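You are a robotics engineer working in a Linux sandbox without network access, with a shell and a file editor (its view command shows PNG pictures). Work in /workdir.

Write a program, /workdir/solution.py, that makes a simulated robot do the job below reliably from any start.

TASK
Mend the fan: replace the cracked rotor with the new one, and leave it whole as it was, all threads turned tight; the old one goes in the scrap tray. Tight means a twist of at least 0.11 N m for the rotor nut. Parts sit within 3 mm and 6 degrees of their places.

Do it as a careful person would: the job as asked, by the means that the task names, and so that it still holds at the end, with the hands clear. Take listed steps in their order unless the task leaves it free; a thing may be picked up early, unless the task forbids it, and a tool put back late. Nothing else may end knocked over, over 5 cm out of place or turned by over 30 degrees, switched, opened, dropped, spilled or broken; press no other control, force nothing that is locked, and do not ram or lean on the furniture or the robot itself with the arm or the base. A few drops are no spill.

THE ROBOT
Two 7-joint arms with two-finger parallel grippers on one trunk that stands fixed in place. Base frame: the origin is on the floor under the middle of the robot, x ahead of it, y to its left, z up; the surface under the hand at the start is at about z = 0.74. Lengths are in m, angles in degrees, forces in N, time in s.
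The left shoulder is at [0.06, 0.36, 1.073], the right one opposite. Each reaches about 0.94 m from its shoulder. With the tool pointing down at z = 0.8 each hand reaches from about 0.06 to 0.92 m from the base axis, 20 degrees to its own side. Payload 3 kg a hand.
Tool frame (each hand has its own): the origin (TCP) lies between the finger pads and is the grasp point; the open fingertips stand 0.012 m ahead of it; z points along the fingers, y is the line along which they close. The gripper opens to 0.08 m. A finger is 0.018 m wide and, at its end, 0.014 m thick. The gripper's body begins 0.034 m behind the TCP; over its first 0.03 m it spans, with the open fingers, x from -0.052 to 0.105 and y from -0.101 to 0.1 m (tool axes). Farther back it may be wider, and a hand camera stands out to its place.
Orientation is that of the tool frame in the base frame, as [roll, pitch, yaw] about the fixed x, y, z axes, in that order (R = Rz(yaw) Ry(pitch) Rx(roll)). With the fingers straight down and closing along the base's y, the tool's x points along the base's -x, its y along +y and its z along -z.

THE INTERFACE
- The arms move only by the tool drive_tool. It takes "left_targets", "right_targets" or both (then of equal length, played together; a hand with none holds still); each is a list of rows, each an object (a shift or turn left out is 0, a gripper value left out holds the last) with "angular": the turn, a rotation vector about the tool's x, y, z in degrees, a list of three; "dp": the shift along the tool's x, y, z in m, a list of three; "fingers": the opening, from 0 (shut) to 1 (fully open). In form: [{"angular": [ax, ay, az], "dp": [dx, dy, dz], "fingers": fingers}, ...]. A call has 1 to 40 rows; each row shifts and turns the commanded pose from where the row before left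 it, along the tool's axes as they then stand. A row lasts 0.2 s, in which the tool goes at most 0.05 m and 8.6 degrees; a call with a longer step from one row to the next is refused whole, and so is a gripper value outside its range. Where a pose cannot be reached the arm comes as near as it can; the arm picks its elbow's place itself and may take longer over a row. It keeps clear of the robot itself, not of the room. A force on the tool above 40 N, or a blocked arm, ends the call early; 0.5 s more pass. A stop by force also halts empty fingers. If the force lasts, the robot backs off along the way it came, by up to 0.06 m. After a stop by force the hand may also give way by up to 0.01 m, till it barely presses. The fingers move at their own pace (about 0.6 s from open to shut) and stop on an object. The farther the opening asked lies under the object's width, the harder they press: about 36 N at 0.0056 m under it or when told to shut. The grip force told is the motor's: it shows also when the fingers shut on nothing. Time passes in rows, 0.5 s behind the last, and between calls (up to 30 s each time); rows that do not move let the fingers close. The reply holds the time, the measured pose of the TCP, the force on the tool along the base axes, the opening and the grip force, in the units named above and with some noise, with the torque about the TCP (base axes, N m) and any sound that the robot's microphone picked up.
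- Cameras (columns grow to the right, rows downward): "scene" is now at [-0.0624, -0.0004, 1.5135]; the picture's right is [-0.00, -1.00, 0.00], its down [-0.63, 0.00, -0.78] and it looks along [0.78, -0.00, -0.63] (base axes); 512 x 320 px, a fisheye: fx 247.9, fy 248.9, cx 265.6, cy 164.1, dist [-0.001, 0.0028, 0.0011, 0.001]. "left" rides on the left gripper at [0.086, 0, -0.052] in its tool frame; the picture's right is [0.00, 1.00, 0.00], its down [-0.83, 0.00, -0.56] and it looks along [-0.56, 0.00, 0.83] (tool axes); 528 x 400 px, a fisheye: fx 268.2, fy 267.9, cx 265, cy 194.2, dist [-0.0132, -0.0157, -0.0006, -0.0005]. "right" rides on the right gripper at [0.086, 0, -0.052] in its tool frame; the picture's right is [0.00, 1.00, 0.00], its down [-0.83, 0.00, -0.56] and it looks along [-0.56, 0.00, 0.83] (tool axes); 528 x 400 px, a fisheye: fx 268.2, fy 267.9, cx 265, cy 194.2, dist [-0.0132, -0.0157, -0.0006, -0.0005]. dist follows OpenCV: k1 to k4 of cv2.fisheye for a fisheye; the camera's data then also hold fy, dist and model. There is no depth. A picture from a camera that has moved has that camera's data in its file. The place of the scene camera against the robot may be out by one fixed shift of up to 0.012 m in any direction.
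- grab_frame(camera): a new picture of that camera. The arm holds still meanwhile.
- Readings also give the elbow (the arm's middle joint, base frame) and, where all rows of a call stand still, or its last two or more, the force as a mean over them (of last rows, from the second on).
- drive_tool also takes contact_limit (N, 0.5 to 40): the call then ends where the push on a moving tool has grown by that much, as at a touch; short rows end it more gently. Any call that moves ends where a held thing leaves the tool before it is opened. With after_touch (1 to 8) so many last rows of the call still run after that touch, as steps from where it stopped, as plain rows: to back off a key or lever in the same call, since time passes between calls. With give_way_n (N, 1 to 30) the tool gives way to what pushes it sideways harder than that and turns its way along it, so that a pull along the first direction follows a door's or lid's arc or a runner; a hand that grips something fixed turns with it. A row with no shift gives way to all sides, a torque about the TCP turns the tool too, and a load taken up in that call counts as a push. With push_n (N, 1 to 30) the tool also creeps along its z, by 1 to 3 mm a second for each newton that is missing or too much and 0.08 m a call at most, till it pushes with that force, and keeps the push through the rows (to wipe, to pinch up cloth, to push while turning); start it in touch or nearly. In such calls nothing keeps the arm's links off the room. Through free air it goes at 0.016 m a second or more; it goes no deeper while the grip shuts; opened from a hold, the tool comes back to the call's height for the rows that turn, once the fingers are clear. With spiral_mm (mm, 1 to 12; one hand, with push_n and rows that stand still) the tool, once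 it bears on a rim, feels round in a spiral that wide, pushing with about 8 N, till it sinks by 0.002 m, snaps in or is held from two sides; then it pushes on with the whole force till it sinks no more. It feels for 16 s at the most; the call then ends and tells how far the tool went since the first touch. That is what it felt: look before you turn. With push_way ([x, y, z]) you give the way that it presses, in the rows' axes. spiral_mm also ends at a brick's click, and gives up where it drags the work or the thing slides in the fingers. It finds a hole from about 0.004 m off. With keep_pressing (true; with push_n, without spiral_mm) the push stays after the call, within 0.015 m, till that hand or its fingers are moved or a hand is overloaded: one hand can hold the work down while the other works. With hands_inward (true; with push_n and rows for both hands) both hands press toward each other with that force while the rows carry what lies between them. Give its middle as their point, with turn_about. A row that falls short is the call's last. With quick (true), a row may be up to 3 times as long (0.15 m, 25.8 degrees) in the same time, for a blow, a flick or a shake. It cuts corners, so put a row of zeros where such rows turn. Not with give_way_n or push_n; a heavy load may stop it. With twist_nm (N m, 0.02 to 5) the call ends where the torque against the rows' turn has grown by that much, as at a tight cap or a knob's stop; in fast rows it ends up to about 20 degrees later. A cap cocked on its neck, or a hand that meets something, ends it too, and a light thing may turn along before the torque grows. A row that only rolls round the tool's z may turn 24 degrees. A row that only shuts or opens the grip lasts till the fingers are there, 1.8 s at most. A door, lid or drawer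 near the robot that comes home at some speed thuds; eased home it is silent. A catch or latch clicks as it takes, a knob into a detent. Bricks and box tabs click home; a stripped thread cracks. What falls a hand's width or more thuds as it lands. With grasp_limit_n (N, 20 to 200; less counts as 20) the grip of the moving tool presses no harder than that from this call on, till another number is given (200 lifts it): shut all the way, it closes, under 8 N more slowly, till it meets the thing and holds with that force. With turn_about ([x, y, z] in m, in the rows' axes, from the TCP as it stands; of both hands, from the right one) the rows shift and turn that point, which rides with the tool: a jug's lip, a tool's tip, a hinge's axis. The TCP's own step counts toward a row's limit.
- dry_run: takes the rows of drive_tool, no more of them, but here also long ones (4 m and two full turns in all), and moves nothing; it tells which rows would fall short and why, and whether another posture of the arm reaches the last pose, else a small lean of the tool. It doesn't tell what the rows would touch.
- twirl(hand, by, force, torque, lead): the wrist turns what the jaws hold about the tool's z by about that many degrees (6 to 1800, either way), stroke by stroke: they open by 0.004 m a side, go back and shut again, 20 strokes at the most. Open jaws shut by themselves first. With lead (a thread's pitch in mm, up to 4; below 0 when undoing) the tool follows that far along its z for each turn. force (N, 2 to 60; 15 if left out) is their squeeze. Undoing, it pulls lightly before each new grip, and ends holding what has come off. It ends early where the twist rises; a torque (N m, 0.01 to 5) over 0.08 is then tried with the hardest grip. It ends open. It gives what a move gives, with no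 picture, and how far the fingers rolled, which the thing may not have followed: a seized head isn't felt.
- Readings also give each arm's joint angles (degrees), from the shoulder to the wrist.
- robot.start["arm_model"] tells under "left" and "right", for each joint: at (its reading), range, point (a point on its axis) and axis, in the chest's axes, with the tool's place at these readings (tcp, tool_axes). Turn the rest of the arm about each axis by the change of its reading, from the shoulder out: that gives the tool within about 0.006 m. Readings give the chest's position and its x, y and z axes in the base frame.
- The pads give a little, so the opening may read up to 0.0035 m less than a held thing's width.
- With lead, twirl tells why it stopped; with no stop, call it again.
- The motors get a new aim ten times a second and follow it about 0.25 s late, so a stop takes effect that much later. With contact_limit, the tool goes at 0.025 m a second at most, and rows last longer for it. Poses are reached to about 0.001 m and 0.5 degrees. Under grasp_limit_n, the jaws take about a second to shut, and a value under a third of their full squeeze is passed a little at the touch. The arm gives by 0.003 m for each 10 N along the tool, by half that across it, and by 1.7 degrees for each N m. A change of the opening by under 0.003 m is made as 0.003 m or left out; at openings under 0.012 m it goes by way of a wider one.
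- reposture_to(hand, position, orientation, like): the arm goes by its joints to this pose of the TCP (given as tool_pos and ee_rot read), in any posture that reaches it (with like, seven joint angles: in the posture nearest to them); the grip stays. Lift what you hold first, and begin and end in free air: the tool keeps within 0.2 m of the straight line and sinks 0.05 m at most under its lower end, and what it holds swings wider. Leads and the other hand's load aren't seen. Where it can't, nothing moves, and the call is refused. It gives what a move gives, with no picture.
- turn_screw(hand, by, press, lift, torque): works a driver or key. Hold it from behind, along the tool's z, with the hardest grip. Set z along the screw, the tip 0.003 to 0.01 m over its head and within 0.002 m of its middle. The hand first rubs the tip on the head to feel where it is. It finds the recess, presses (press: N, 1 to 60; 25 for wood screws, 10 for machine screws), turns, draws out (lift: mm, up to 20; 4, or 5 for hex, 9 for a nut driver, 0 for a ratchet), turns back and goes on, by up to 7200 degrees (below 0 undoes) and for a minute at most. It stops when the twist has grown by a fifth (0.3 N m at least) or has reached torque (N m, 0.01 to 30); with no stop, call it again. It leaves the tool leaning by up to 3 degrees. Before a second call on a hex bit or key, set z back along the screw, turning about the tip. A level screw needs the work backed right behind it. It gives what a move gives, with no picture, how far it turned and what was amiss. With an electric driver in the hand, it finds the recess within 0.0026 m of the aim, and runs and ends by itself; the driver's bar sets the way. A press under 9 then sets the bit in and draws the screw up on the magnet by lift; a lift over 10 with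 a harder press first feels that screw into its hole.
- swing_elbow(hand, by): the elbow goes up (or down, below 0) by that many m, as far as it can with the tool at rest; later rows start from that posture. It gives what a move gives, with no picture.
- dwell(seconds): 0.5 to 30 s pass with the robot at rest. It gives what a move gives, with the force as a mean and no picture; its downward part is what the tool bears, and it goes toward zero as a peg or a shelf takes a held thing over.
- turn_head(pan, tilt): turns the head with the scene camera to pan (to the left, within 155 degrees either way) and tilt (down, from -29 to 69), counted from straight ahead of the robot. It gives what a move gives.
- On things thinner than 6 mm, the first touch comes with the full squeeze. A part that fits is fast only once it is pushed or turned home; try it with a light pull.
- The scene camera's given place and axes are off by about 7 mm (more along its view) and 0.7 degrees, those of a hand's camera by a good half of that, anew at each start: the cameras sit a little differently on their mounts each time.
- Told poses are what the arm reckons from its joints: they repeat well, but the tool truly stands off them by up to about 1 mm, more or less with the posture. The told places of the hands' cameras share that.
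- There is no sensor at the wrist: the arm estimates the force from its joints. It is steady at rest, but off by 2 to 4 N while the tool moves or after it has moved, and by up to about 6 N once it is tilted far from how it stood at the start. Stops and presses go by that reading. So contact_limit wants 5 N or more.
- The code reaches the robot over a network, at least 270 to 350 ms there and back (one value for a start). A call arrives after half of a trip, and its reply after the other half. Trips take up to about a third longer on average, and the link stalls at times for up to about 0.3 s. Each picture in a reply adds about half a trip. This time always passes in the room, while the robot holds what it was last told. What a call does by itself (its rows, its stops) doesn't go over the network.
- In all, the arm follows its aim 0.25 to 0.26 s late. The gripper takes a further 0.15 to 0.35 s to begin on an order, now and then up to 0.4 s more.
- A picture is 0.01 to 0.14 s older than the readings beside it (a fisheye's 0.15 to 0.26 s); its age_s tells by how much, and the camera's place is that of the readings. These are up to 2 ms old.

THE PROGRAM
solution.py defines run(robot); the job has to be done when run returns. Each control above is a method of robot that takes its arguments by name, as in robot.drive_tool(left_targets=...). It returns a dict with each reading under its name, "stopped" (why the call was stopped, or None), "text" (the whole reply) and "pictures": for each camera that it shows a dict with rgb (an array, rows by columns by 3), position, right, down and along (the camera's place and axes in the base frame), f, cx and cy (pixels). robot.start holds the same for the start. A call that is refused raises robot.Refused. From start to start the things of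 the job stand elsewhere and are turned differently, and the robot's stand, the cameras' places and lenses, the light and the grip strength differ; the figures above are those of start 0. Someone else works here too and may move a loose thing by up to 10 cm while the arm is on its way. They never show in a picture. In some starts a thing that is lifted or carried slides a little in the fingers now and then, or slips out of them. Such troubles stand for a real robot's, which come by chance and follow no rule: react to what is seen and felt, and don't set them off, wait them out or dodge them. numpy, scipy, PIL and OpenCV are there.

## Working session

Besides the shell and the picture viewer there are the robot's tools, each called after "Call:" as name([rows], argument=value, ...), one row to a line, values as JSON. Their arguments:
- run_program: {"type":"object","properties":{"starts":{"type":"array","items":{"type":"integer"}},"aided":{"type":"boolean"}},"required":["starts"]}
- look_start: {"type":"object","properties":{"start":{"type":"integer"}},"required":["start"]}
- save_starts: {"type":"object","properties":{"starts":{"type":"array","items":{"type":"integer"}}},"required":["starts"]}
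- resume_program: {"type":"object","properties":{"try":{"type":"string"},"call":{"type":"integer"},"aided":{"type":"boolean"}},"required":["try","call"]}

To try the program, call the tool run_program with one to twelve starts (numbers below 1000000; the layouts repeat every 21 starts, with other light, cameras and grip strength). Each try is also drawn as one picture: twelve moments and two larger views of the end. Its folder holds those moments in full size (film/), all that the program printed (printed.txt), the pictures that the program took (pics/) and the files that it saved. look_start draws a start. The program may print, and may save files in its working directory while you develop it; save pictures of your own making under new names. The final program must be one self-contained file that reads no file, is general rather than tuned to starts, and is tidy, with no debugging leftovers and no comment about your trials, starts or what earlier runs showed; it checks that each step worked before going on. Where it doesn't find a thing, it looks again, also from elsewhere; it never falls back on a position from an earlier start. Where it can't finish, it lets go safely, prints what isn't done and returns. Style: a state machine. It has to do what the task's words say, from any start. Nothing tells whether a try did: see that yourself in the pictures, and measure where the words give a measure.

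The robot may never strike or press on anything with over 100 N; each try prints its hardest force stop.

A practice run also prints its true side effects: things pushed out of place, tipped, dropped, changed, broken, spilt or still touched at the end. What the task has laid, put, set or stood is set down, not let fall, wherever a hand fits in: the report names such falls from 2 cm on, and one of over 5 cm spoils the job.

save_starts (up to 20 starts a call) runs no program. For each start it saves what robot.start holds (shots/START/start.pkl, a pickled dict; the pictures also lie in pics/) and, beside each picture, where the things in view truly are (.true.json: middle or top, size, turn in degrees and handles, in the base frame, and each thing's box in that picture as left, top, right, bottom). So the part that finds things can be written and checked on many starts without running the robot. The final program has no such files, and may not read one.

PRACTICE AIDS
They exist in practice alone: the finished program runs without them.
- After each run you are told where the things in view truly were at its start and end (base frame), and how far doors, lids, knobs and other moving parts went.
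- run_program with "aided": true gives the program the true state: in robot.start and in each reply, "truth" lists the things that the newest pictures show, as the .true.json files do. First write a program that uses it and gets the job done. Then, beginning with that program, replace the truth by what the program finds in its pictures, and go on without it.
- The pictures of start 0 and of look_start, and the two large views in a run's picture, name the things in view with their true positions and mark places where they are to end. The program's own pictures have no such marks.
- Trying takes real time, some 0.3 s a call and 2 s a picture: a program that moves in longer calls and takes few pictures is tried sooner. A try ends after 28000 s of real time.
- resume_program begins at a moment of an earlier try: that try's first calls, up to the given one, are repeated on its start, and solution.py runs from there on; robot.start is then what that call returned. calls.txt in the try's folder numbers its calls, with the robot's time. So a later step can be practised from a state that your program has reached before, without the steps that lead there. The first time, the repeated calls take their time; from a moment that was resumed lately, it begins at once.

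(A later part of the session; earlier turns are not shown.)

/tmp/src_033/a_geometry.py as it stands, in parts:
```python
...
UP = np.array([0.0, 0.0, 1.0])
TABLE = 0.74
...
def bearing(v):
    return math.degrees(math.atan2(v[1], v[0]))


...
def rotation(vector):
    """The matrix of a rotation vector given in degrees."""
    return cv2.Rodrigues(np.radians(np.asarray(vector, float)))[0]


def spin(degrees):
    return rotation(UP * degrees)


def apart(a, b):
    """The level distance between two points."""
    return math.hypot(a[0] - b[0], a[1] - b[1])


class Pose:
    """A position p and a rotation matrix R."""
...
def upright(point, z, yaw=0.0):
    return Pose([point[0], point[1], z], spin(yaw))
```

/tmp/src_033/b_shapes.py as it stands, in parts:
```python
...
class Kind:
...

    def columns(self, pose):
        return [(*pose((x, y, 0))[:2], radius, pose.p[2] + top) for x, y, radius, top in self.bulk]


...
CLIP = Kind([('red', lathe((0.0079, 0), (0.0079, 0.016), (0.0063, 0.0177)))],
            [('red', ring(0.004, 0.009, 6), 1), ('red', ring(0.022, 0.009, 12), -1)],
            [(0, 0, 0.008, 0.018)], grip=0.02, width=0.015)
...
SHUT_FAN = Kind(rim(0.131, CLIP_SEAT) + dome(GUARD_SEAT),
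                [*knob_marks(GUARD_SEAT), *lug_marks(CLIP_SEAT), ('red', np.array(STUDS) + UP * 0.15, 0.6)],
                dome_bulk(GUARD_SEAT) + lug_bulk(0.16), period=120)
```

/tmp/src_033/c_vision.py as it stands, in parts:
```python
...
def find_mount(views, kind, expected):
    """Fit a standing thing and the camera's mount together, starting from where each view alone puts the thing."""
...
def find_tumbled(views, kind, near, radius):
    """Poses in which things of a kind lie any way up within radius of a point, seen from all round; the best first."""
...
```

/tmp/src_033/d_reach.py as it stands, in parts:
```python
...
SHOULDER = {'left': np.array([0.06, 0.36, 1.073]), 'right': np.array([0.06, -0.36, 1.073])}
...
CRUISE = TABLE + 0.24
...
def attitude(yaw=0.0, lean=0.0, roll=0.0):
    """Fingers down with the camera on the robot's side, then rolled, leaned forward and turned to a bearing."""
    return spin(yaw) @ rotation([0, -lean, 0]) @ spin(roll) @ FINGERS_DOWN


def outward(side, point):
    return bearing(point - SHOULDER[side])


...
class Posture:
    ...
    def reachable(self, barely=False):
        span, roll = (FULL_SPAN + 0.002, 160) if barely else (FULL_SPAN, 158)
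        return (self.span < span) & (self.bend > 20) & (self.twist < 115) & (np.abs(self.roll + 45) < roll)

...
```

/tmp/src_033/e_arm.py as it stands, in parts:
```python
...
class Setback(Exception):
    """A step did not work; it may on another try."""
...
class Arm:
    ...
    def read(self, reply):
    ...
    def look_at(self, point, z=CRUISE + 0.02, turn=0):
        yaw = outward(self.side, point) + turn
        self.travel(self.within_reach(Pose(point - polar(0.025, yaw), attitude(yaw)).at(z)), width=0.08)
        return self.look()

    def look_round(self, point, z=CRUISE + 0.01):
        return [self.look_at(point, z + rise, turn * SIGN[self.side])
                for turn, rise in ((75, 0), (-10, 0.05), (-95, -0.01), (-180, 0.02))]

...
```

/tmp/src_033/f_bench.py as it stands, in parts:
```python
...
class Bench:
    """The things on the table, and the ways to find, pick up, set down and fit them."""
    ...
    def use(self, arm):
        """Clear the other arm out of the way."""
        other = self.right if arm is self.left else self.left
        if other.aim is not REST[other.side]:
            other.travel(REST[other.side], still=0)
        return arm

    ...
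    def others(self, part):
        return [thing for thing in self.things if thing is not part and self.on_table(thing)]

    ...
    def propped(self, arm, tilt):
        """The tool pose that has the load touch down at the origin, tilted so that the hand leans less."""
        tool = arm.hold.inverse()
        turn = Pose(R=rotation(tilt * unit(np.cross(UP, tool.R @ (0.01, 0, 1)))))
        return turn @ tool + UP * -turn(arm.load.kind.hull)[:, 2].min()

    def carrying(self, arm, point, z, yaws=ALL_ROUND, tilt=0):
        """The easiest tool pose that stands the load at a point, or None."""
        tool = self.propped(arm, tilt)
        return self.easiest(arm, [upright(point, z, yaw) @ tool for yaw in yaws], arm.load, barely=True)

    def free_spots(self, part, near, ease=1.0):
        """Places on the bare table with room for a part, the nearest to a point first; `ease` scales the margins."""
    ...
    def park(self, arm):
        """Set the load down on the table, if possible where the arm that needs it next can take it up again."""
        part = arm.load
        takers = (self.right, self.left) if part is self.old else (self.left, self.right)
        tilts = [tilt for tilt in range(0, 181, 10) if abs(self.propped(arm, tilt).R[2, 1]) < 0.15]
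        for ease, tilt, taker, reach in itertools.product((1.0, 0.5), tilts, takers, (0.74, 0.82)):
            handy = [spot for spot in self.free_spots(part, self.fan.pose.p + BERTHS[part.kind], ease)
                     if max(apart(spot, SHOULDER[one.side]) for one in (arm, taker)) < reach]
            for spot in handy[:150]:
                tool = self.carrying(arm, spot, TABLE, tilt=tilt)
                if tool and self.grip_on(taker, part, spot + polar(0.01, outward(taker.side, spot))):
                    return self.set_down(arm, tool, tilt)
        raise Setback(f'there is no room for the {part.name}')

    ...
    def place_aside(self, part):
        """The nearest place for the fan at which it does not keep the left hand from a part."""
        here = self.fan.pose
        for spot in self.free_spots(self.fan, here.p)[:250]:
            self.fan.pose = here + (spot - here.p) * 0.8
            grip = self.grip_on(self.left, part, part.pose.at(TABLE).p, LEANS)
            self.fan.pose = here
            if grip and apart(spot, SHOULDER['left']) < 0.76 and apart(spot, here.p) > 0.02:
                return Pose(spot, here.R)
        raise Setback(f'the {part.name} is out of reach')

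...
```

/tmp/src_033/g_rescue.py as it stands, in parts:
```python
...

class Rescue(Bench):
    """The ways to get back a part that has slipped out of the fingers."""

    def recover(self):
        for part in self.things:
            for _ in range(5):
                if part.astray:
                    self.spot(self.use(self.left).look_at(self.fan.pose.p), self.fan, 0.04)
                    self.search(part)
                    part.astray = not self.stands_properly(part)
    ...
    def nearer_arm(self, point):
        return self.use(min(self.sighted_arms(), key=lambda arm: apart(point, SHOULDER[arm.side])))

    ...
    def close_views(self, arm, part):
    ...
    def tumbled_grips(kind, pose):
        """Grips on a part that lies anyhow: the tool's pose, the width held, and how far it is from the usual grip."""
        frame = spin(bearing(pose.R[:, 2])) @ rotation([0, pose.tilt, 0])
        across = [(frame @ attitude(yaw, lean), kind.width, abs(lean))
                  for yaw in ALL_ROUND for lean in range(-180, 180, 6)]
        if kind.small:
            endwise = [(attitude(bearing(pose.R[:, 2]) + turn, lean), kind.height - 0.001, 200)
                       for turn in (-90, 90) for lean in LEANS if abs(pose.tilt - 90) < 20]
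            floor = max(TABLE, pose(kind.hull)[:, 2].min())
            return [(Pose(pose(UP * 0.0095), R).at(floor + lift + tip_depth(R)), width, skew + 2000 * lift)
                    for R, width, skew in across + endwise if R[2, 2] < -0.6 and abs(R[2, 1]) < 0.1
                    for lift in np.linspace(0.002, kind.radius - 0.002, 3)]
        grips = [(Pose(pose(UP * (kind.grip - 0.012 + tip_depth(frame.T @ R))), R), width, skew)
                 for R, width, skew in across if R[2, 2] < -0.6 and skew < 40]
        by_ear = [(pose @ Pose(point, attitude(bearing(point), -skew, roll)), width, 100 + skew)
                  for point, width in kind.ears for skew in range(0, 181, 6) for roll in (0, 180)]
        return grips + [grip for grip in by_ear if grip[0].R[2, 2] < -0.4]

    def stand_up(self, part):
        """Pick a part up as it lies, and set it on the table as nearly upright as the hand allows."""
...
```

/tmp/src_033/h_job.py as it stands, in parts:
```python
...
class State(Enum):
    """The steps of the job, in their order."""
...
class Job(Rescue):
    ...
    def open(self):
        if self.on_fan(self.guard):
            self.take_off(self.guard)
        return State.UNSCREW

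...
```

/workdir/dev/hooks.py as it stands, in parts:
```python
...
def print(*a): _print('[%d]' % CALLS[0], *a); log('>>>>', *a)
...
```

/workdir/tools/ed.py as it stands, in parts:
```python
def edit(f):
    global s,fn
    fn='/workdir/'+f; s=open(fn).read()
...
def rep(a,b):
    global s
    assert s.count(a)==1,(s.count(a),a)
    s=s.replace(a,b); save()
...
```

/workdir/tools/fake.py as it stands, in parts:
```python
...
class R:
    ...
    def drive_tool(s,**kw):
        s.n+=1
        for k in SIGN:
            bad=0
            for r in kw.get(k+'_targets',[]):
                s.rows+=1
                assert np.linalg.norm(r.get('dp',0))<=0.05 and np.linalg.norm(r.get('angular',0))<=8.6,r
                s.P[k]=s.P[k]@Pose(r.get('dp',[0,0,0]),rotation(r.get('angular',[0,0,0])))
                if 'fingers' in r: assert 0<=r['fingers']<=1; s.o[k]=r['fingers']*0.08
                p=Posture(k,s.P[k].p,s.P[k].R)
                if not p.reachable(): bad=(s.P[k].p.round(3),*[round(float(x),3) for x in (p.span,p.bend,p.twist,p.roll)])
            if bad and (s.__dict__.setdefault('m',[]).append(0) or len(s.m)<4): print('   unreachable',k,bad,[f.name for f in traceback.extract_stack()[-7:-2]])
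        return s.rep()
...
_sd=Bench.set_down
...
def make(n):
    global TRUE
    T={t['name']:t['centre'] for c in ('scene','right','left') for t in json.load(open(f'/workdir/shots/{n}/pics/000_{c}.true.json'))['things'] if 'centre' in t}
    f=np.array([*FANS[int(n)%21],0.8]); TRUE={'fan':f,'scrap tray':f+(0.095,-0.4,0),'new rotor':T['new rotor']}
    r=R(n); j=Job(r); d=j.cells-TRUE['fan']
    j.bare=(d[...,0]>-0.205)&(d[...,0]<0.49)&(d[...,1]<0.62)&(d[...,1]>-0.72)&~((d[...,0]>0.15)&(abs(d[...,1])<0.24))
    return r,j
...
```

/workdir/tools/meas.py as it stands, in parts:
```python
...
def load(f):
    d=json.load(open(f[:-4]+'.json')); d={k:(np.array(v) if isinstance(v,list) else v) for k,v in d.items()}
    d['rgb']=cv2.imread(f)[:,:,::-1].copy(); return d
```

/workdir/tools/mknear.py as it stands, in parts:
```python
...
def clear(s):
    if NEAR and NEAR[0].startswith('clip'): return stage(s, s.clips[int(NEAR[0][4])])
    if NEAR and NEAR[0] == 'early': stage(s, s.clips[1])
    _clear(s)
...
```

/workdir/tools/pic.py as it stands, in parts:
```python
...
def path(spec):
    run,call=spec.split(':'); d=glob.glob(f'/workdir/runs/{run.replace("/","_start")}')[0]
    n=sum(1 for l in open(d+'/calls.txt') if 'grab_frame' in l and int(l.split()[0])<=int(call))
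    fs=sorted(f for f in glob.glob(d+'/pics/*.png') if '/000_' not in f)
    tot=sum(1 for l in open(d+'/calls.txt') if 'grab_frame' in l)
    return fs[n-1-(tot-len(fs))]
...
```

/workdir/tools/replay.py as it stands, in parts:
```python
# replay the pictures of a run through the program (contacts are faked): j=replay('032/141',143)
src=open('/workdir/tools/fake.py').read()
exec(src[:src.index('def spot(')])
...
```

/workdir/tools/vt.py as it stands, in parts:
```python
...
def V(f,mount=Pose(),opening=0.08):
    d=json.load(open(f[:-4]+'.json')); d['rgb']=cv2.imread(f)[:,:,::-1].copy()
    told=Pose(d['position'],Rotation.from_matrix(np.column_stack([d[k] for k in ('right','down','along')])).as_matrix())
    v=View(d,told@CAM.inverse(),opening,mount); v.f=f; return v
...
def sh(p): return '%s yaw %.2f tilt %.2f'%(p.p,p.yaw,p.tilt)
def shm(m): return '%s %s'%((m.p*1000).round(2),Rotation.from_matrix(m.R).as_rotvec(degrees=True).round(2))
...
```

View /workdir/view/a.png

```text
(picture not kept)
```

```bash
cd /workdir && cat > /tmp/q.py <<'E'
exec(open('/workdir/tools/vt.py').read())
run='036/147'
vs=[V(picpath(f'{run}:{c}'),None) for c in (7,9,11,13)]
pose,m,mount=find_mount(vs,SHUT_FAN,upright((0.71,0.15,0),TABLE,0)); print(sh(pose),m,shm(mount))
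for cs in ((375,377,379,381),(383,385,387,389),(400,402,404,406),(408,410,412,414),(418,420,422,424),(426,428,430,432)):
    vs=[V(picpath(f'{run}:{c}'),mount) for c in cs]
    print(cs,[v.tool.p.round(3) for v in vs])
    for p in find_tumbled(vs,CLIP,np.array([0.85,0.62,0.74]),0.15)[:1]: print('   ',sh(p),p.R[:,2])
E
python3 /tmp/q.py; cat src/a_geometry.py; cat tools/t16.py
```

```text
[0.709  0.1484 0.74  ] yaw 0.16 tilt 0.00 0.8443449048152296 [0.13 0.88 8.75] [ 0.02 -0.01 -0.  ]
(375, 377, 379, 381) [array([0.762, 0.563, 1.019]), array([0.736, 0.585, 1.068]), array([0.755, 0.613, 1.007]), array([0.785, 0.596, 1.037])]
    [0.8991 0.6488 0.7463] yaw 14.98 tilt 94.84 [-0.9934  0.0774 -0.0844]
(383, 385, 387, 389) [array([0.79 , 0.595, 0.998]), array([0.785, 0.612, 0.998]), array([0.779, 0.625, 0.998]), array([0.776, 0.629, 0.998])]
    [0.8997 0.6481 0.746 ] yaw -34.23 tilt 88.37 [-0.9947  0.0985  0.0285]
(400, 402, 404, 406) [array([0.788, 0.586, 1.018]), array([0.77 , 0.606, 1.068]), array([0.776, 0.627, 1.008]), array([0.775, 0.604, 1.038])]
    [0.8985 0.6488 0.7481] yaw 131.81 tilt 94.72 [-0.9949  0.0579 -0.0823]
(408, 410, 412, 414) [array([0.79 , 0.595, 0.999]), array([0.785, 0.611, 0.998]), array([0.779, 0.625, 0.999]), array([0.777, 0.628, 0.999])]
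    [0.882  0.6493 0.749 ] yaw -106.58 tilt 104.63 [ 0.9671 -0.0298 -0.2525]
(418, 420, 422, 424) [array([0.787, 0.587, 1.018]), array([0.769, 0.607, 1.068]), array([0.775, 0.628, 1.007]), array([0.775, 0.605, 1.037])]
    [0.8992 0.6492 0.7461] yaw -175.21 tilt 93.11 [-0.9984  0.0149 -0.0542]
(426, 428, 430, 432) [array([0.79 , 0.595, 0.998]), array([0.784, 0.611, 0.997]), array([0.779, 0.625, 0.997]), array([0.777, 0.629, 0.998])]
    [0.8983 0.6478 0.7474] yaw -165.92 tilt 94.03 [-0.9904  0.1189 -0.0703]
"""Mend the fan: take off clips, guard and nut, swap the rotor, and put it all back."""
import copy
import itertools
import math
from dataclasses import dataclass
from enum import Enum

import cv2
import numpy as np
from scipy.spatial.distance import cdist
from scipy.spatial.transform import Rotation

# ---------------------------------------------------------------- geometry

UP = np.array([0.0, 0.0, 1.0])
TABLE = 0.74


def unit(v):
    return v / np.maximum(np.linalg.norm(v, axis=-1, keepdims=True), 1e-9)


def polar(radius, degrees, z=0.0):
    return np.array([radius * math.cos(math.radians(degrees)), radius * math.sin(math.radians(degrees)), z])


def bearing(v):
    return math.degrees(math.atan2(v[1], v[0]))


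def wrap(degrees, period=360.0):
    return (degrees + period / 2) % period - period / 2


def rotation(vector):
    """The matrix of a rotation vector given in degrees."""
    return cv2.Rodrigues(np.radians(np.asarray(vector, float)))[0]


def spin(degrees):
    return rotation(UP * degrees)


def apart(a, b):
    """The level distance between two points."""
    return math.hypot(a[0] - b[0], a[1] - b[1])


class Pose:
    """A position p and a rotation matrix R."""

    def __init__(self, p=(0.0, 0.0, 0.0), R=np.eye(3)):
        self.p, self.R = np.array(p, float), R

    def __matmul__(self, other):
        return Pose(self(other.p), self.R @ other.R)

    def __call__(self, points):
        return np.asarray(points) @ self.R.T + self.p

    def __add__(self, shift):
        return Pose(self.p + shift, self.R)

    def inverse(self):
        return Pose(-self.p @ self.R, self.R.T)

    def at(self, z):
        return Pose([self.p[0], self.p[1], z], self.R)

    def nudged(self, step):
        """Shifted by step[:3] and turned about its own origin by step[3:]."""
        return Pose(self.p + step[:3], rotation(step[3:]) @ self.R)

    @property
    def yaw(self):
        return bearing([self.R[0, 0] + self.R[1, 1], self.R[1, 0] - self.R[0, 1]])

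    @property
    def tilt(self):
        return math.degrees(math.acos(np.clip(self.R[2, 2], -1, 1)))


def upright(point, z, yaw=0.0):
    return Pose([point[0], point[1], z], spin(yaw))


# planning of stand_up for typical falls
import sys; sys.argv=sys.argv[:1]+sys.argv[1:]; sys.path.insert(0,'/workdir/tools')
from fake import *
import fake
np.set_printoptions(suppress=True,precision=3)
def upto(n,state):
    r,j=make(n); st=State.SURVEY
    while st is not state: st=getattr(j,st.name.lower())()
    print(); return r,j
_g=Bench.grasp
def g(s,arm,part,w=None):
    if w: print('\n   grip',arm.side,part.name,w,arm.pose.p,'z',arm.pose.R[:,2],'x',arm.pose.R[:,0],end=' ')
    _g(s,arm,part,w)
Bench.grasp=g
for n in sys.argv[1:]:
    r,j=upto(n,State.OPEN); j.fan.kind=OPEN_FAN; f=j.fan.pose.p
    for off,yaw in (((-0.06,0.3),20),((0.1,0.25),70),((-0.1,0.45),50)):
        j.guard.pose=Pose([f[0]+off[0],f[1]+off[1],0.787],spin(yaw)@rotation([180,0,0])); j.guard.astray=True; t=time.time()
        try: j.stand_up(j.guard)
        except Setback as e: print(e)
        print('cpu %.0f'%(time.time()-t)); r.m=[]
```

```bash
cd /workdir && nproc && cat > tools/t17.py <<'E'
# Monte Carlo of righting small parts: t17.py layout name seed count
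import sys,io,contextlib; sys.path.insert(0,'/workdir/tools')
from fake import *
np.set_printoptions(suppress=True,precision=2)
n,name,seed,count=sys.argv[1],sys.argv[2],int(sys.argv[3]),int(sys.argv[4])
rng=np.random.default_rng(seed)
with contextlib.redirect_stdout(io.StringIO()):
    r,j=make(n); st=State.SURVEY
    while st is not (State.OPEN if name=='clip' else State.REMOVE): st=getattr(j,st.name.lower())()
part=j.clips[2] if name=='clip' else j.nut; f=j.fan.pose; K=part.kind
log=[]
def sd(s,arm,tool,tilt=0):
    pose=tool@arm.hold; arm.load=None; arm.aim=arm.pose=r.P[arm.side]=tool+UP*0.05; r.o[arm.side]=0.08
    log.append('%s%d@%s'%(arm.side[0],tilt,(pose.p-f.p)[:2]))
    part.pose=lie(pose.p,0 if tilt<=(30 if name=='clip' else 40) else 90 if tilt<135 else 180,bearing(pose.R[:,2]))
def lie(p,tilt,b): return Pose([p[0],p[1],TABLE+{0:0,90:K.radius,180:K.height}[tilt]],spin(b)@rotation([0,tilt,0]))
def mw(s,p): s.place_aside(p); raise Setback('fan aside')
Bench.set_down=sd; Bench.make_way=mw
for i in range(count):
    while True:
        off=np.array([rng.uniform(-0.18,0.2),rng.uniform(-0.15,0.6),0])
        if not(off[0]>0.14 and abs(off[1])<0.25) and all(apart(f.p+off,t.pose.p)>t.kind.radius+0.02 for t in j.others(part)): break
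    b,tilt=rng.uniform(-180,180),rng.choice([90,90,90,180]); part.pose=lie(f.p+off,tilt,b); log.clear(); t=time.time(); out=io.StringIO(); r.m=[]
    try:
        with contextlib.redirect_stdout(out):
            while part.pose.tilt>1 and len(log)<5: part.astray=True; j.stand_up(part)
    except Setback as e: log.append(str(e))
    print('OK ' if part.pose.tilt<1 else 'BAD',n,name,off[:2],'r %.2f b %4d t %3d'%(apart(f.p+off,SHOULDER['left']),b,tilt),*log,'cpu %.0f'%(time.time()-t),'UNREACH' *('unreach' in out.getvalue()),flush=True)
E
export OMP_NUM_THREADS=1 OPENBLAS_NUM_THREADS=1
(timeout 500 python3 tools/t17.py 0 clip 1 25 > /tmp/a0.txt & timeout 500 python3 tools/t17.py 13 clip 2 25 > /tmp/a1.txt & timeout 500 python3 tools/t17.py 2 nut 3 25 > /tmp/a2.txt & wait); cut -c1-170 /tmp/a[012].txt
```

```text
2
BAD 0 clip [0.01 0.56] r 0.75 b -128 t 180 l110@[0.07 0.38] l50@[0.07 0.38] l50@[0.07 0.38] l50@[0.07 0.38] l50@[0.07 0.38] cpu 30 
BAD 0 clip [-0.06  0.17] r 0.59 b  117 t 180 l110@[0.07 0.38] l50@[0.07 0.38] l50@[0.07 0.38] l50@[0.07 0.38] l50@[0.07 0.38] cpu 28 
BAD 0 clip [-0.02  0.26] r 0.63 b -170 t 180 l110@[0.07 0.38] l50@[0.07 0.38] l50@[0.07 0.38] l50@[0.07 0.38] l50@[0.07 0.38] cpu 33 
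BAD 0 clip [0.12 0.08] r 0.78 b  -16 t 180 fan aside cpu 0 
BAD 0 clip [-0.13  0.15] r 0.52 b -106 t  90 l50@[0.07 0.38] l50@[0.07 0.38] l50@[0.07 0.38] l50@[0.07 0.38] l50@[0.07 0.38] cpu 26 
OK  0 clip [0.   0.59] r 0.75 b  166 t  90 l20@[0.07 0.38] cpu 2 
BAD 0 clip [0.1  0.26] r 0.75 b  -80 t  90 l60@[0.07 0.38] l50@[0.07 0.38] l50@[0.07 0.38] l50@[0.07 0.38] l50@[0.07 0.38] cpu 27 
OK  0 clip [-0.14  0.32] r 0.53 b   99 t  90 l20@[0.07 0.38] cpu 2 
OK  0 clip [0.05 0.54] r 0.78 b -165 t  90 l30@[0.07 0.38] cpu 3 
BAD 0 clip [0.06 0.49] r 0.77 b   33 t  90 l60@[0.07 0.38] l50@[0.07 0.38] l50@[0.07 0.38] l50@[0.07 0.38] l50@[0.07 0.38] cpu 25 
OK  0 clip [-0.08  0.48] r 0.63 b    3 t  90 l30@[0.07 0.38] cpu 3 
OK  0 clip [0.13 0.36] r 0.80 b  103 t  90 l90@[0.07 0.38] l30@[0.07 0.38] cpu 3 
OK  0 clip [-0.11  0.45] r 0.59 b -111 t  90 l20@[0.07 0.38] cpu 2 
OK  0 clip [0.14 0.5 ] r 0.84 b  135 t  90 l90@[0.07 0.38] l20@[0.07 0.38] cpu 1 
OK  0 clip [-0.18  0.33] r 0.49 b   79 t  90 l20@[0.07 0.38] cpu 1 
BAD 0 clip [0.   0.52] r 0.72 b  -27 t 180 l110@[0.07 0.38] l50@[0.07 0.38] l50@[0.07 0.38] l50@[0.07 0.38] l50@[0.07 0.38] cpu 17 
BAD 0 clip [ 0.04 -0.13] r 0.77 b   62 t  90 fan aside cpu 0 
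BAD 0 clip [0.13 0.51] r 0.84 b   57 t 180 l110@[0.07 0.38] l50@[0.07 0.38] l50@[0.07 0.38] l50@[0.07 0.38] l50@[0.07 0.38] cpu 17 
BAD 0 clip [-0.09  0.43] r 0.60 b -103 t 180 l110@[0.07 0.38] l50@[0.07 0.38] l50@[0.07 0.38] l50@[0.07 0.38] l50@[0.07 0.38] cpu 16 
BAD 0 clip [-0.16  0.47] r 0.56 b -120 t 180 l110@[0.07 0.38] l50@[0.07 0.38] l50@[0.07 0.38] l50@[0.07 0.38] l50@[0.07 0.38] cpu 16 
OK  0 clip [-0.03 -0.15] r 0.72 b  -85 t  90 r30@[-0.01 -0.16] cpu 2 
OK  0 clip [-0.14  0.32] r 0.52 b  -43 t  90 l20@[0.07 0.38] cpu 1 
BAD 0 clip [0.1  0.34] r 0.76 b  -24 t 180 l110@[0.07 0.38] l50@[0.07 0.38] l50@[0.07 0.38] l50@[0.07 0.38] l50@[0.07 0.38] cpu 15 
BAD 0 clip [-0.05  0.26] r 0.60 b -109 t 180 l110@[0.07 0.38] l50@[0.07 0.38] l50@[0.07 0.38] l50@[0.07 0.38] l50@[0.07 0.38] cpu 14 
BAD 0 clip [-0.08  0.42] r 0.61 b   71 t 180 l110@[0.07 0.38] l50@[0.07 0.38] l50@[0.07 0.38] l50@[0.07 0.38] l50@[0.07 0.38] cpu 15 
BAD 13 clip [ 0.13 -0.08] r 0.85 b   36 t 180 fan aside cpu 2 
OK  13 clip [-0.11 -0.11] r 0.63 b  -81 t  90 l30@[-0.06  0.46] cpu 3 
OK  13 clip [0.07 0.27] r 0.79 b -125 t  90 l20@[-0.06  0.46] cpu 2 
OK  13 clip [0.07 0.17] r 0.78 b   47 t  90 l90@[-0.06  0.46] l30@[-0.06  0.46] cpu 2 
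BAD 13 clip [0.19 0.36] r 0.92 b  -39 t  90 the clip is out of reach cpu 11 
OK  13 clip [-0.05  0.23] r 0.66 b  140 t  90 l20@[-0.06  0.46] cpu 2 
BAD 13 clip [0.11 0.09] r 0.81 b  152 t  90 fan aside cpu 6 
OK  13 clip [-0.14  0.  ] r 0.57 b  138 t  90 l90@[-0.06  0.46] l30@[-0.06  0.46] cpu 3 
BAD 13 clip [0.08 0.49] r 0.86 b   51 t  90 l80@[-0.06  0.46] l40@[-0.06  0.46] l50@[-0.06  0.46] l50@[-0.06  0.46] l50@[-0.06  0.46] cpu 18 UNREACH
OK  13 clip [0.02 0.3 ] r 0.74 b  130 t  90 l20@[-0.06  0.46] cpu 1 
BAD 13 clip [-0.01  0.52] r 0.80 b   40 t  90 l80@[-0.06  0.46] l50@[-0.06  0.46] l50@[-0.06  0.46] l50@[-0.06  0.46] l50@[-0.06  0.46] cpu 19 
BAD 13 clip [0.01 0.37] r 0.76 b  -57 t 180 l110@[-0.06  0.46] l50@[-0.06  0.46] l50@[-0.06  0.46] l50@[-0.06  0.46] l50@[-0.06  0.46] cpu 26 
BAD 13 clip [-0.14 -0.12] r 0.60 b   72 t  90 l60@[-0.06  0.46] l50@[-0.06  0.46] l50@[-0.06  0.46] l50@[-0.06  0.46] l50@[-0.06  0.46] cpu 18 
BAD 13 clip [0.16 0.48] r 0.94 b  -41 t  90 the clip is out of reach cpu 9 
BAD 13 clip [0.19 0.29] r 0.91 b   95 t 180 the clip is out of reach cpu 12 
BAD 13 clip [-0.11  0.3 ] r 0.62 b -139 t  90 l40@[-0.06  0.46] l40@[-0.06  0.46] l50@[-0.06  0.46] l50@[-0.06  0.46] l50@[-0.06  0.46] cpu 18 
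BAD 13 clip [-0.17  0.47] r 0.64 b -144 t  90 l40@[-0.06  0.46] l40@[-0.06  0.46] l50@[-0.06  0.46] l50@[-0.06  0.46] l50@[-0.06  0.46] cpu 17 
OK  13 clip [0.01 0.55] r 0.84 b   90 t  90 l90@[-0.06  0.46] l30@[-0.06  0.46] cpu 2 UNREACH
BAD 13 clip [0.04 0.31] r 0.77 b    2 t  90 l60@[-0.06  0.46] l50@[-0.06  0.46] l50@[-0.06  0.46] l50@[-0.06  0.46] l50@[-0.06  0.46] cpu 20 
BAD 13 clip [-0.09  0.37] r 0.66 b   19 t 180 l110@[-0.06  0.46] l50@[-0.06  0.46] l50@[-0.06  0.46] l50@[-0.06  0.46] l50@[-0.06  0.46] cpu 15 
BAD 13 clip [-0.16  0.07] r 0.54 b  153 t  90 l50@[-0.06  0.46] l40@[-0.06  0.46] l50@[-0.06  0.46] l50@[-0.06  0.46] l50@[-0.06  0.46] cpu 10 
BAD 13 clip [-0.18  0.07] r 0.53 b -176 t 180 l110@[-0.06  0.46] l50@[-0.06  0.46] l50@[-0.06  0.46] l50@[-0.06  0.46] l50@[-0.06  0.46] cpu 12 UNREACH
BAD 13 clip [ 0.13 -0.07] r 0.85 b -159 t  90 fan aside cpu 1 
BAD 13 clip [-0.16  0.14] r 0.54 b  -48 t 180 l110@[-0.06  0.46] l50@[-0.06  0.46] l50@[-0.06  0.46] l50@[-0.06  0.46] l50@[-0.06  0.46] cpu 11 
BAD 13 clip [0.17 0.57] r 0.98 b -158 t  90 the clip is out of reach cpu 6 
OK  2 nut [-0.15  0.03] r 0.55 b  108 t 180 l110@[0.07 0.31] l30@[0.07 0.31] cpu 9 
OK  2 nut [-0.14  0.17] r 0.51 b   -7 t  90 l30@[0.07 0.31] cpu 2 
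OK  2 nut [-0.14  0.14] r 0.53 b    6 t  90 l60@[0.07 0.31] l30@[0.07 0.31] cpu 6 
OK  2 nut [0.04 0.4 ] r 0.71 b  164 t  90 l30@[-0.05  0.43] cpu 2 
OK  2 nut [-0.18  0.58] r 0.57 b  -72 t  90 l20@[0.07 0.31] cpu 1 
OK  2 nut [0.16 0.29] r 0.81 b  -10 t  90 l80@[0.07 0.31] l40@[0.07 0.31] cpu 7 
BAD 2 nut [ 0.11 -0.13] r 0.86 b   74 t  90 r80@[-0.01 -0.15] r90@[-0.01 -0.15] r80@[-0.01 -0.15] r80@[-0.01 -0.15] r80@[-0.01 -0.15] cpu 59 
OK  2 nut [0.1  0.39] r 0.76 b -101 t  90 l20@[0.07 0.31] cpu 1 
OK  2 nut [0.14 0.34] r 0.79 b   65 t  90 l70@[0.07 0.31] l50@[0.07 0.31] l30@[0.07 0.31] cpu 9 
OK  2 nut [-0.02  0.42] r 0.65 b  136 t 180 l110@[0.07 0.31] l50@[0.07 0.31] l30@[0.07 0.31] cpu 13 
OK  2 nut [-0.14  0.49] r 0.56 b  -38 t 180 l110@[0.07 0.31] l30@[0.07 0.31] cpu 10 
OK  2 nut [-0.07  0.5 ] r 0.63 b  -80 t  90 l20@[0.07 0.31] cpu 1 
OK  2 nut [0.03 0.15] r 0.69 b   40 t 180 l110@[0.07 0.31] l30@[0.07 0.31] cpu 9 UNREACH
OK  2 nut [0.11 0.28] r 0.76 b  151 t  90 l20@[0.07 0.31] cpu 2 
OK  2 nut [-0.1   0.49] r 0.59 b -119 t 180 l110@[0.07 0.31] l30@[0.07 0.31] cpu 10 UNREACH
OK  2 nut [0.19 0.44] r 0.86 b  104 t 180 l110@[0.07 0.31] l30@[0.07 0.31] cpu 9 UNREACH
OK  2 nut [-0.16  0.13] r 0.51 b -149 t  90 l20@[0.07 0.31] cpu 2 UNREACH
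OK  2 nut [-0.1   0.49] r 0.60 b -134 t  90 l40@[-0.05  0.43] cpu 3 
OK  2 nut [0.14 0.57] r 0.85 b   74 t  90 l90@[0.07 0.31] l40@[0.07 0.31] cpu 3 UNREACH
OK  2 nut [0.03 0.38] r 0.69 b -161 t  90 l40@[0.07 0.31] cpu 3 
OK  2 nut [0.08 0.13] r 0.74 b   32 t  90 l90@[0.07 0.31] l40@[0.07 0.31] cpu 3 
OK  2 nut [0.07 0.24] r 0.72 b   19 t  90 l50@[0.07 0.31] l50@[0.07 0.31] l30@[0.07 0.31] cpu 9 
BAD 2 nut [-0.03 -0.14] r 0.73 b    9 t  90 r90@[-0.01 -0.15] r90@[-0.01 -0.15] r90@[-0.01 -0.15] r90@[-0.01 -0.15] r90@[-0.01 -0.15] cpu 1 
OK  2 nut [0.1  0.14] r 0.76 b  -43 t  90 l90@[0.07 0.31] l30@[0.07 0.31] cpu 2 
OK  2 nut [0.03 0.54] r 0.73 b   22 t  90 l50@[0.07 0.31] l50@[0.07 0.31] l30@[0.07 0.31] cpu 8 
```

```bash
cd /workdir && cat tools/ed.py && cat > /tmp/e.py <<'E'
exec(open('/workdir/tools/ed.py').read())
edit('src/f_bench.py')
rep('''        """The easiest tool pose that stands the load at a point, or None."""
        tool = self.propped(arm, tilt)
''','''        """The easiest tool pose that puts the load at a point, or None; laid flat, its top points to the arm."""
        tool = self.propped(arm, tilt)
        if tilt == 90 and arm.load.kind.small:
            yaws = outward(arm.side, point) - bearing((tool @ arm.hold).R[:, 2]) + np.arange(150, 211, 15)
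''')
rep('''        tilts = [tilt for tilt in range(0, 181, 10) if abs(self.propped(arm, tilt).R[2, 1]) < 0.15]
''','''        tilts = [tilt for tilt in range(0, 181, 10)
                 if abs(self.propped(arm, tilt).R[2, 1]) < 0.15 and not part.kind.topples(tilt)]
''')
rep('''        for spot in self.free_spots(self.fan, here.p)[:250]:
''','''        for spot in self.free_spots(self.fan, here.p)[:250] if apart(part.pose.p, here.p) < 0.25 else ():
''')
edit('src/b_shapes.py')
rep('''    def columns(self, pose):
''','''    def topples(self, tilt):
        """Whether it is a small part that would fall on its side if let go at this tilt."""
        return self.small and bearing((self.height, 2 * self.radius)) - 10 < tilt < 90

    def columns(self, pose):
''')
edit('src/g_rescue.py')
rep('''        across = [(frame @ attitude(yaw, lean), kind.width, abs(lean))
''','''        across = [(frame @ attitude(yaw, lean), kind.width, abs(lean - MIDDLE_LEAN * kind.small))
''')
rep('''class Rescue(Bench):
''','''MIDDLE_LEAN = -12  # close over the table, the hand can lean farther with its camera on top


class Rescue(Bench):
''')
E
python3 /tmp/e.py && tools/build.sh && export OMP_NUM_THREADS=1 OPENBLAS_NUM_THREADS=1 && 
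(timeout 500 python3 tools/t17.py 0 clip 1 25 > /tmp/a0.txt & timeout 500 python3 tools/t17.py 13 clip 2 25 > /tmp/a1.txt & timeout 500 python3 tools/t17.py 2 nut 3 25 > /tmp/a2.txt & wait); cut -c1-170 /tmp/a[012].txt | sed 's/@\[[^]]*\]//g'
```

```text
def edit(f):
    global s,fn
    fn='/workdir/'+f; s=open(fn).read()
def save(): open(fn,'w').write(s)
def rep(a,b):
    global s
    assert s.count(a)==1,(s.count(a),a)
    s=s.replace(a,b); save()
def between(a,b,new):
    global s
    i=s.index(a); j=s.index(b,i) if b else len(s)
    s=s[:i]+new+s[j:]; save()
1684 solution.py
OK  0 clip [0.01 0.56] r 0.75 b -128 t 180 l110 l90 l30 cpu 10 
OK  0 clip [-0.06  0.17] r 0.59 b  117 t 180 l110 l90 l30 cpu 10 UNREACH
OK  0 clip [-0.02  0.26] r 0.63 b -170 t 180 l110 l90 l30 cpu 10 UNREACH
BAD 0 clip [0.12 0.08] r 0.78 b  -16 t 180 fan aside cpu 0 
OK  0 clip [-0.13  0.15] r 0.52 b -106 t  90 l90 l30 cpu 6 
OK  0 clip [0.   0.59] r 0.75 b  166 t  90 l20 cpu 2 
OK  0 clip [0.1  0.26] r 0.75 b  -80 t  90 l90 l30 cpu 6 UNREACH
OK  0 clip [-0.14  0.32] r 0.53 b   99 t  90 l20 cpu 2 
OK  0 clip [0.05 0.54] r 0.78 b -165 t  90 l30 cpu 3 UNREACH
OK  0 clip [0.06 0.49] r 0.77 b   33 t  90 l90 l30 cpu 6 
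OK  0 clip [-0.08  0.48] r 0.63 b    3 t  90 l30 cpu 2 
OK  0 clip [0.13 0.36] r 0.80 b  103 t  90 l90 l30 cpu 2 UNREACH
OK  0 clip [-0.11  0.45] r 0.59 b -111 t  90 l20 cpu 2 
OK  0 clip [0.14 0.5 ] r 0.84 b  135 t  90 l90 l30 cpu 2 
OK  0 clip [-0.18  0.33] r 0.49 b   79 t  90 l20 cpu 2 
OK  0 clip [0.   0.52] r 0.72 b  -27 t 180 l110 l90 l30 cpu 10 UNREACH
BAD 0 clip [ 0.04 -0.13] r 0.77 b   62 t  90 fan aside cpu 0 
OK  0 clip [0.13 0.51] r 0.84 b   57 t 180 l110 l90 l30 cpu 8 
OK  0 clip [-0.09  0.43] r 0.60 b -103 t 180 l110 l90 l30 cpu 7 UNREACH
OK  0 clip [-0.16  0.47] r 0.56 b -120 t 180 l110 l90 l30 cpu 7 UNREACH
OK  0 clip [-0.03 -0.15] r 0.72 b  -85 t  90 r20 cpu 1 
OK  0 clip [-0.14  0.32] r 0.52 b  -43 t  90 l20 cpu 1 
OK  0 clip [0.1  0.34] r 0.76 b  -24 t 180 l110 l90 l30 cpu 7 
OK  0 clip [-0.05  0.26] r 0.60 b -109 t 180 l110 l90 l30 cpu 7 UNREACH
OK  0 clip [-0.08  0.42] r 0.61 b   71 t 180 l110 l90 l30 cpu 7 UNREACH
BAD 13 clip [ 0.13 -0.08] r 0.85 b   36 t 180 fan aside cpu 2 
OK  13 clip [-0.11 -0.11] r 0.63 b  -81 t  90 r30 cpu 2 
OK  13 clip [0.07 0.27] r 0.79 b -125 t  90 l20 cpu 1 
OK  13 clip [0.07 0.17] r 0.78 b   47 t  90 l90 l30 cpu 2 
BAD 13 clip [0.19 0.36] r 0.92 b  -39 t  90 the clip is out of reach cpu 0 
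OK  13 clip [-0.05  0.23] r 0.66 b  140 t  90 l20 cpu 1 
BAD 13 clip [0.11 0.09] r 0.81 b  152 t  90 fan aside cpu 5 
OK  13 clip [-0.14  0.  ] r 0.57 b  138 t  90 l90 l30 cpu 2 UNREACH
OK  13 clip [0.08 0.49] r 0.86 b   51 t  90 l90 l90 l30 cpu 7 UNREACH
OK  13 clip [0.02 0.3 ] r 0.74 b  130 t  90 l20 cpu 1 
OK  13 clip [-0.01  0.52] r 0.80 b   40 t  90 l90 l30 cpu 5 UNREACH
OK  13 clip [0.01 0.37] r 0.76 b  -57 t 180 l110 l90 l20 cpu 8 
OK  13 clip [-0.14 -0.12] r 0.60 b   72 t  90 l90 l30 cpu 4 
BAD 13 clip [0.16 0.48] r 0.94 b  -41 t  90 the clip is out of reach cpu 0 
BAD 13 clip [0.19 0.29] r 0.91 b   95 t 180 the clip is out of reach cpu 0 
OK  13 clip [-0.11  0.3 ] r 0.62 b -139 t  90 l90 l30 cpu 5 
OK  13 clip [-0.17  0.47] r 0.64 b -144 t  90 l90 l30 cpu 5 
OK  13 clip [0.01 0.55] r 0.84 b   90 t  90 l90 l30 cpu 2 UNREACH
OK  13 clip [0.04 0.31] r 0.77 b    2 t  90 l90 l30 cpu 5 
OK  13 clip [-0.09  0.37] r 0.66 b   19 t 180 l110 l90 l20 cpu 8 UNREACH
OK  13 clip [-0.16  0.07] r 0.54 b  153 t  90 l90 l30 cpu 4 
OK  13 clip [-0.18  0.07] r 0.53 b -176 t 180 l110 l90 l20 cpu 8 UNREACH
BAD 13 clip [ 0.13 -0.07] r 0.85 b -159 t  90 fan aside cpu 2 
OK  13 clip [-0.16  0.14] r 0.54 b  -48 t 180 l110 l90 l20 cpu 8 UNREACH
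BAD 13 clip [0.17 0.57] r 0.98 b -158 t  90 the clip is out of reach cpu 0 
OK  2 nut [-0.15  0.03] r 0.55 b  108 t 180 l110 l30 cpu 5 
OK  2 nut [-0.14  0.17] r 0.51 b   -7 t  90 l20 cpu 1 
OK  2 nut [-0.14  0.14] r 0.53 b    6 t  90 l40 cpu 3 UNREACH
OK  2 nut [0.04 0.4 ] r 0.71 b  164 t  90 l30 cpu 2 UNREACH
OK  2 nut [-0.18  0.58] r 0.57 b  -72 t  90 l30 cpu 2 
OK  2 nut [0.16 0.29] r 0.81 b  -10 t  90 l90 l40 cpu 5 UNREACH
OK  2 nut [ 0.11 -0.13] r 0.86 b   74 t  90 r90 r30 cpu 9 
OK  2 nut [0.1  0.39] r 0.76 b -101 t  90 l20 cpu 1 
OK  2 nut [0.14 0.34] r 0.79 b   65 t  90 l90 l40 cpu 5 
OK  2 nut [-0.02  0.42] r 0.65 b  136 t 180 l100 l30 cpu 5 UNREACH
OK  2 nut [-0.14  0.49] r 0.56 b  -38 t 180 l100 l30 cpu 5 UNREACH
OK  2 nut [-0.07  0.5 ] r 0.63 b  -80 t  90 l20 cpu 1 
OK  2 nut [0.03 0.15] r 0.69 b   40 t 180 l100 l30 cpu 5 UNREACH
OK  2 nut [0.11 0.28] r 0.76 b  151 t  90 l30 cpu 2 
OK  2 nut [-0.1   0.49] r 0.59 b -119 t 180 l100 l30 cpu 4 UNREACH
OK  2 nut [0.19 0.44] r 0.86 b  104 t 180 l100 l30 cpu 5 
OK  2 nut [-0.16  0.13] r 0.51 b -149 t  90 l20 cpu 1 UNREACH
OK  2 nut [-0.1   0.49] r 0.60 b -134 t  90 l40 cpu 2 
OK  2 nut [0.14 0.57] r 0.85 b   74 t  90 l90 l30 cpu 2 UNREACH
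OK  2 nut [0.03 0.38] r 0.69 b -161 t  90 l40 cpu 2 
OK  2 nut [0.08 0.13] r 0.74 b   32 t  90 l90 l30 cpu 2 
OK  2 nut [0.07 0.24] r 0.72 b   19 t  90 l30 cpu 2 
OK  2 nut [-0.03 -0.14] r 0.73 b    9 t  90 r90 r30 cpu 4 UNREACH
OK  2 nut [0.1  0.14] r 0.76 b  -43 t  90 l90 l30 cpu 2 UNREACH
OK  2 nut [0.03 0.54] r 0.73 b   22 t  90 l30 cpu 1 
```

```bash
cd /workdir && python3 - <<'E'
s=open('tools/t17.py').read()
s=s.replace("pose=tool@arm.hold; arm.load=None; arm.aim=arm.pose=r.P[arm.side]=tool+UP*0.05; r.o[arm.side]=0.08","pose=tool@arm.hold; fake._sd(s,arm,tool,tilt)")
s=s.replace("from fake import *","from fake import *\nimport fake")
s=s.replace("while part.pose.tilt>1 and len(log)<5: part.astray=True; j.stand_up(part)","""while len(log)<5:
                part.astray=True; j.use(j.left).look_at(f.p); a=j.nearer_arm(part.pose.p); a.look_round(part.pose.p,CRUISE+0.04); j.close_views(a,part)
                if part.pose.tilt<1: break
                j.stand_up(part)""")
s=s.replace(",'UNREACH' *('unreach' in out.getvalue()),flush=True)",",flush=True); print(out.getvalue(),end='')")
open('tools/t17.py','w').write(s)
s=open('tools/fake.py').read()
s=s.replace("if not p.reachable(): bad=(s.P[k].p.round(3),*[round(float(x),3) for x in (p.span,p.bend,p.twist,p.roll)])","""ex=max((p.span-0.711)*1000,(20-p.bend)/2,(p.twist-115)/3,abs(p.roll+45)-160)
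                if ex>0 and (not bad or ex>bad[0]): bad=(round(float(ex),1),s.P[k].p.round(3),*[round(float(x),3) for x in (p.span,p.bend,p.twist,p.roll)])""").replace("len(s.m)<4","len(s.m)<6")
open('tools/fake.py','w').write(s)
E
export OMP_NUM_THREADS=1 OPENBLAS_NUM_THREADS=1 && 
(timeout 500 python3 tools/t17.py 0 clip 1 25 > /tmp/a0.txt & timeout 500 python3 tools/t17.py 13 clip 2 25 > /tmp/a1.txt & timeout 500 python3 tools/t17.py 2 nut 3 25 > /tmp/a2.txt & wait); cat /tmp/a[012].txt | sed 's/@\[[^]]*\]//g' | grep -B1 unreach | grep -v '^--' | cut -c1-190 | head -70
```

```text
OK  13 clip [0.08 0.49] r 0.86 b   51 t  90 l90 l90 l30 cpu 7
   unreachable left (10.7, array([0.69, 0.58, 0.78]), 0.722, 109.882, 16.802, 24.209) ['park', 'sd', 'set_down', 'release', 'move']
   unreachable left (1.5, array([0.68, 0.57, 0.82]), 0.712, 105.93, 16.477, 23.112) ['<module>', 'look_at', 'travel', 'move']
OK  13 clip [0.01 0.55] r 0.84 b   90 t  90 l90 l30 cpu 3
   unreachable left (19.5, array([0.77, 0.81, 1.01]), 0.671, 40.457, 29.175, -224.453) ['<module>', 'stand_up', 'travel', 'move']
   unreachable left (10.8, array([0.77, 0.81, 1.01]), 0.672, 38.771, 32.234, 125.781) ['park', 'sd', 'set_down', 'travel', 'move']
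OK  2 nut [-0.15  0.03] r 0.55 b  108 t 180 l110 l30 cpu 6
   unreachable left (2.0, array([0.61, 0.3 , 1.03]), 0.389, 16.024, 12.549, 77.176) ['park', 'sd', 'set_down', 'travel', 'move']
OK  2 nut [-0.14  0.17] r 0.51 b   -7 t  90 l20 cpu 2
   unreachable left (0.7, array([0.79, 0.43, 0.78]), 0.712, 85.701, 34.155, 51.087) ['park', 'sd', 'set_down', 'release', 'move']
OK  2 nut [-0.14  0.14] r 0.53 b    6 t  90 l40 cpu 3
   unreachable left (6.3, array([0.79, 0.43, 0.78]), 0.717, 91.234, 36.867, 52.423) ['park', 'sd', 'set_down', 'release', 'move']
OK  2 nut [-0.18  0.58] r 0.57 b  -72 t  90 l30 cpu 2
   unreachable left (3.6, array([0.79, 0.43, 0.78]), 0.715, 88.316, 35.492, 51.541) ['park', 'sd', 'set_down', 'release', 'move']
OK  2 nut [0.16 0.29] r 0.81 b  -10 t  90 l90 l40 cpu 5
   unreachable left (6.3, array([0.79, 0.43, 0.78]), 0.717, 91.234, 36.867, 52.423) ['park', 'sd', 'set_down', 'release', 'move']
OK  2 nut [ 0.11 -0.13] r 0.86 b   74 t  90 r90 r30 cpu 10
   unreachable right (9.9, array([ 0.71, -0.14,  0.79]), 0.721, 105.03, 14.769, -24.425) ['park', 'sd', 'set_down', 'release', 'move']
   unreachable right (1.3, array([ 0.7 , -0.14,  0.82]), 0.712, 100.793, 14.561, -23.411) ['<module>', 'use', 'travel', 'move']
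OK  2 nut [0.1  0.39] r 0.76 b -101 t  90 l20 cpu 1
   unreachable left (0.7, array([0.79, 0.43, 0.78]), 0.712, 85.701, 34.155, 51.087) ['park', 'sd', 'set_down', 'release', 'move']
OK  2 nut [0.14 0.34] r 0.79 b   65 t  90 l90 l40 cpu 5
   unreachable left (6.3, array([0.79, 0.43, 0.78]), 0.717, 91.234, 36.867, 52.423) ['park', 'sd', 'set_down', 'release', 'move']
OK  2 nut [0.14 0.57] r 0.85 b   74 t  90 l90 l30 cpu 3
   unreachable left (19.9, array([0.84, 0.68, 1.02]), 0.681, 43.436, 34.62, -224.873) ['<module>', 'stand_up', 'travel', 'move']
   unreachable left (0.6, array([0.85, 0.68, 1.02]), 0.683, 40.857, 41.476, 115.631) ['park', 'sd', 'set_down', 'travel', 'move']
OK  2 nut [0.03 0.38] r 0.69 b -161 t  90 l40 cpu 3
   unreachable left (6.3, array([0.79, 0.43, 0.78]), 0.717, 91.234, 36.867, 52.423) ['park', 'sd', 'set_down', 'release', 'move']
```

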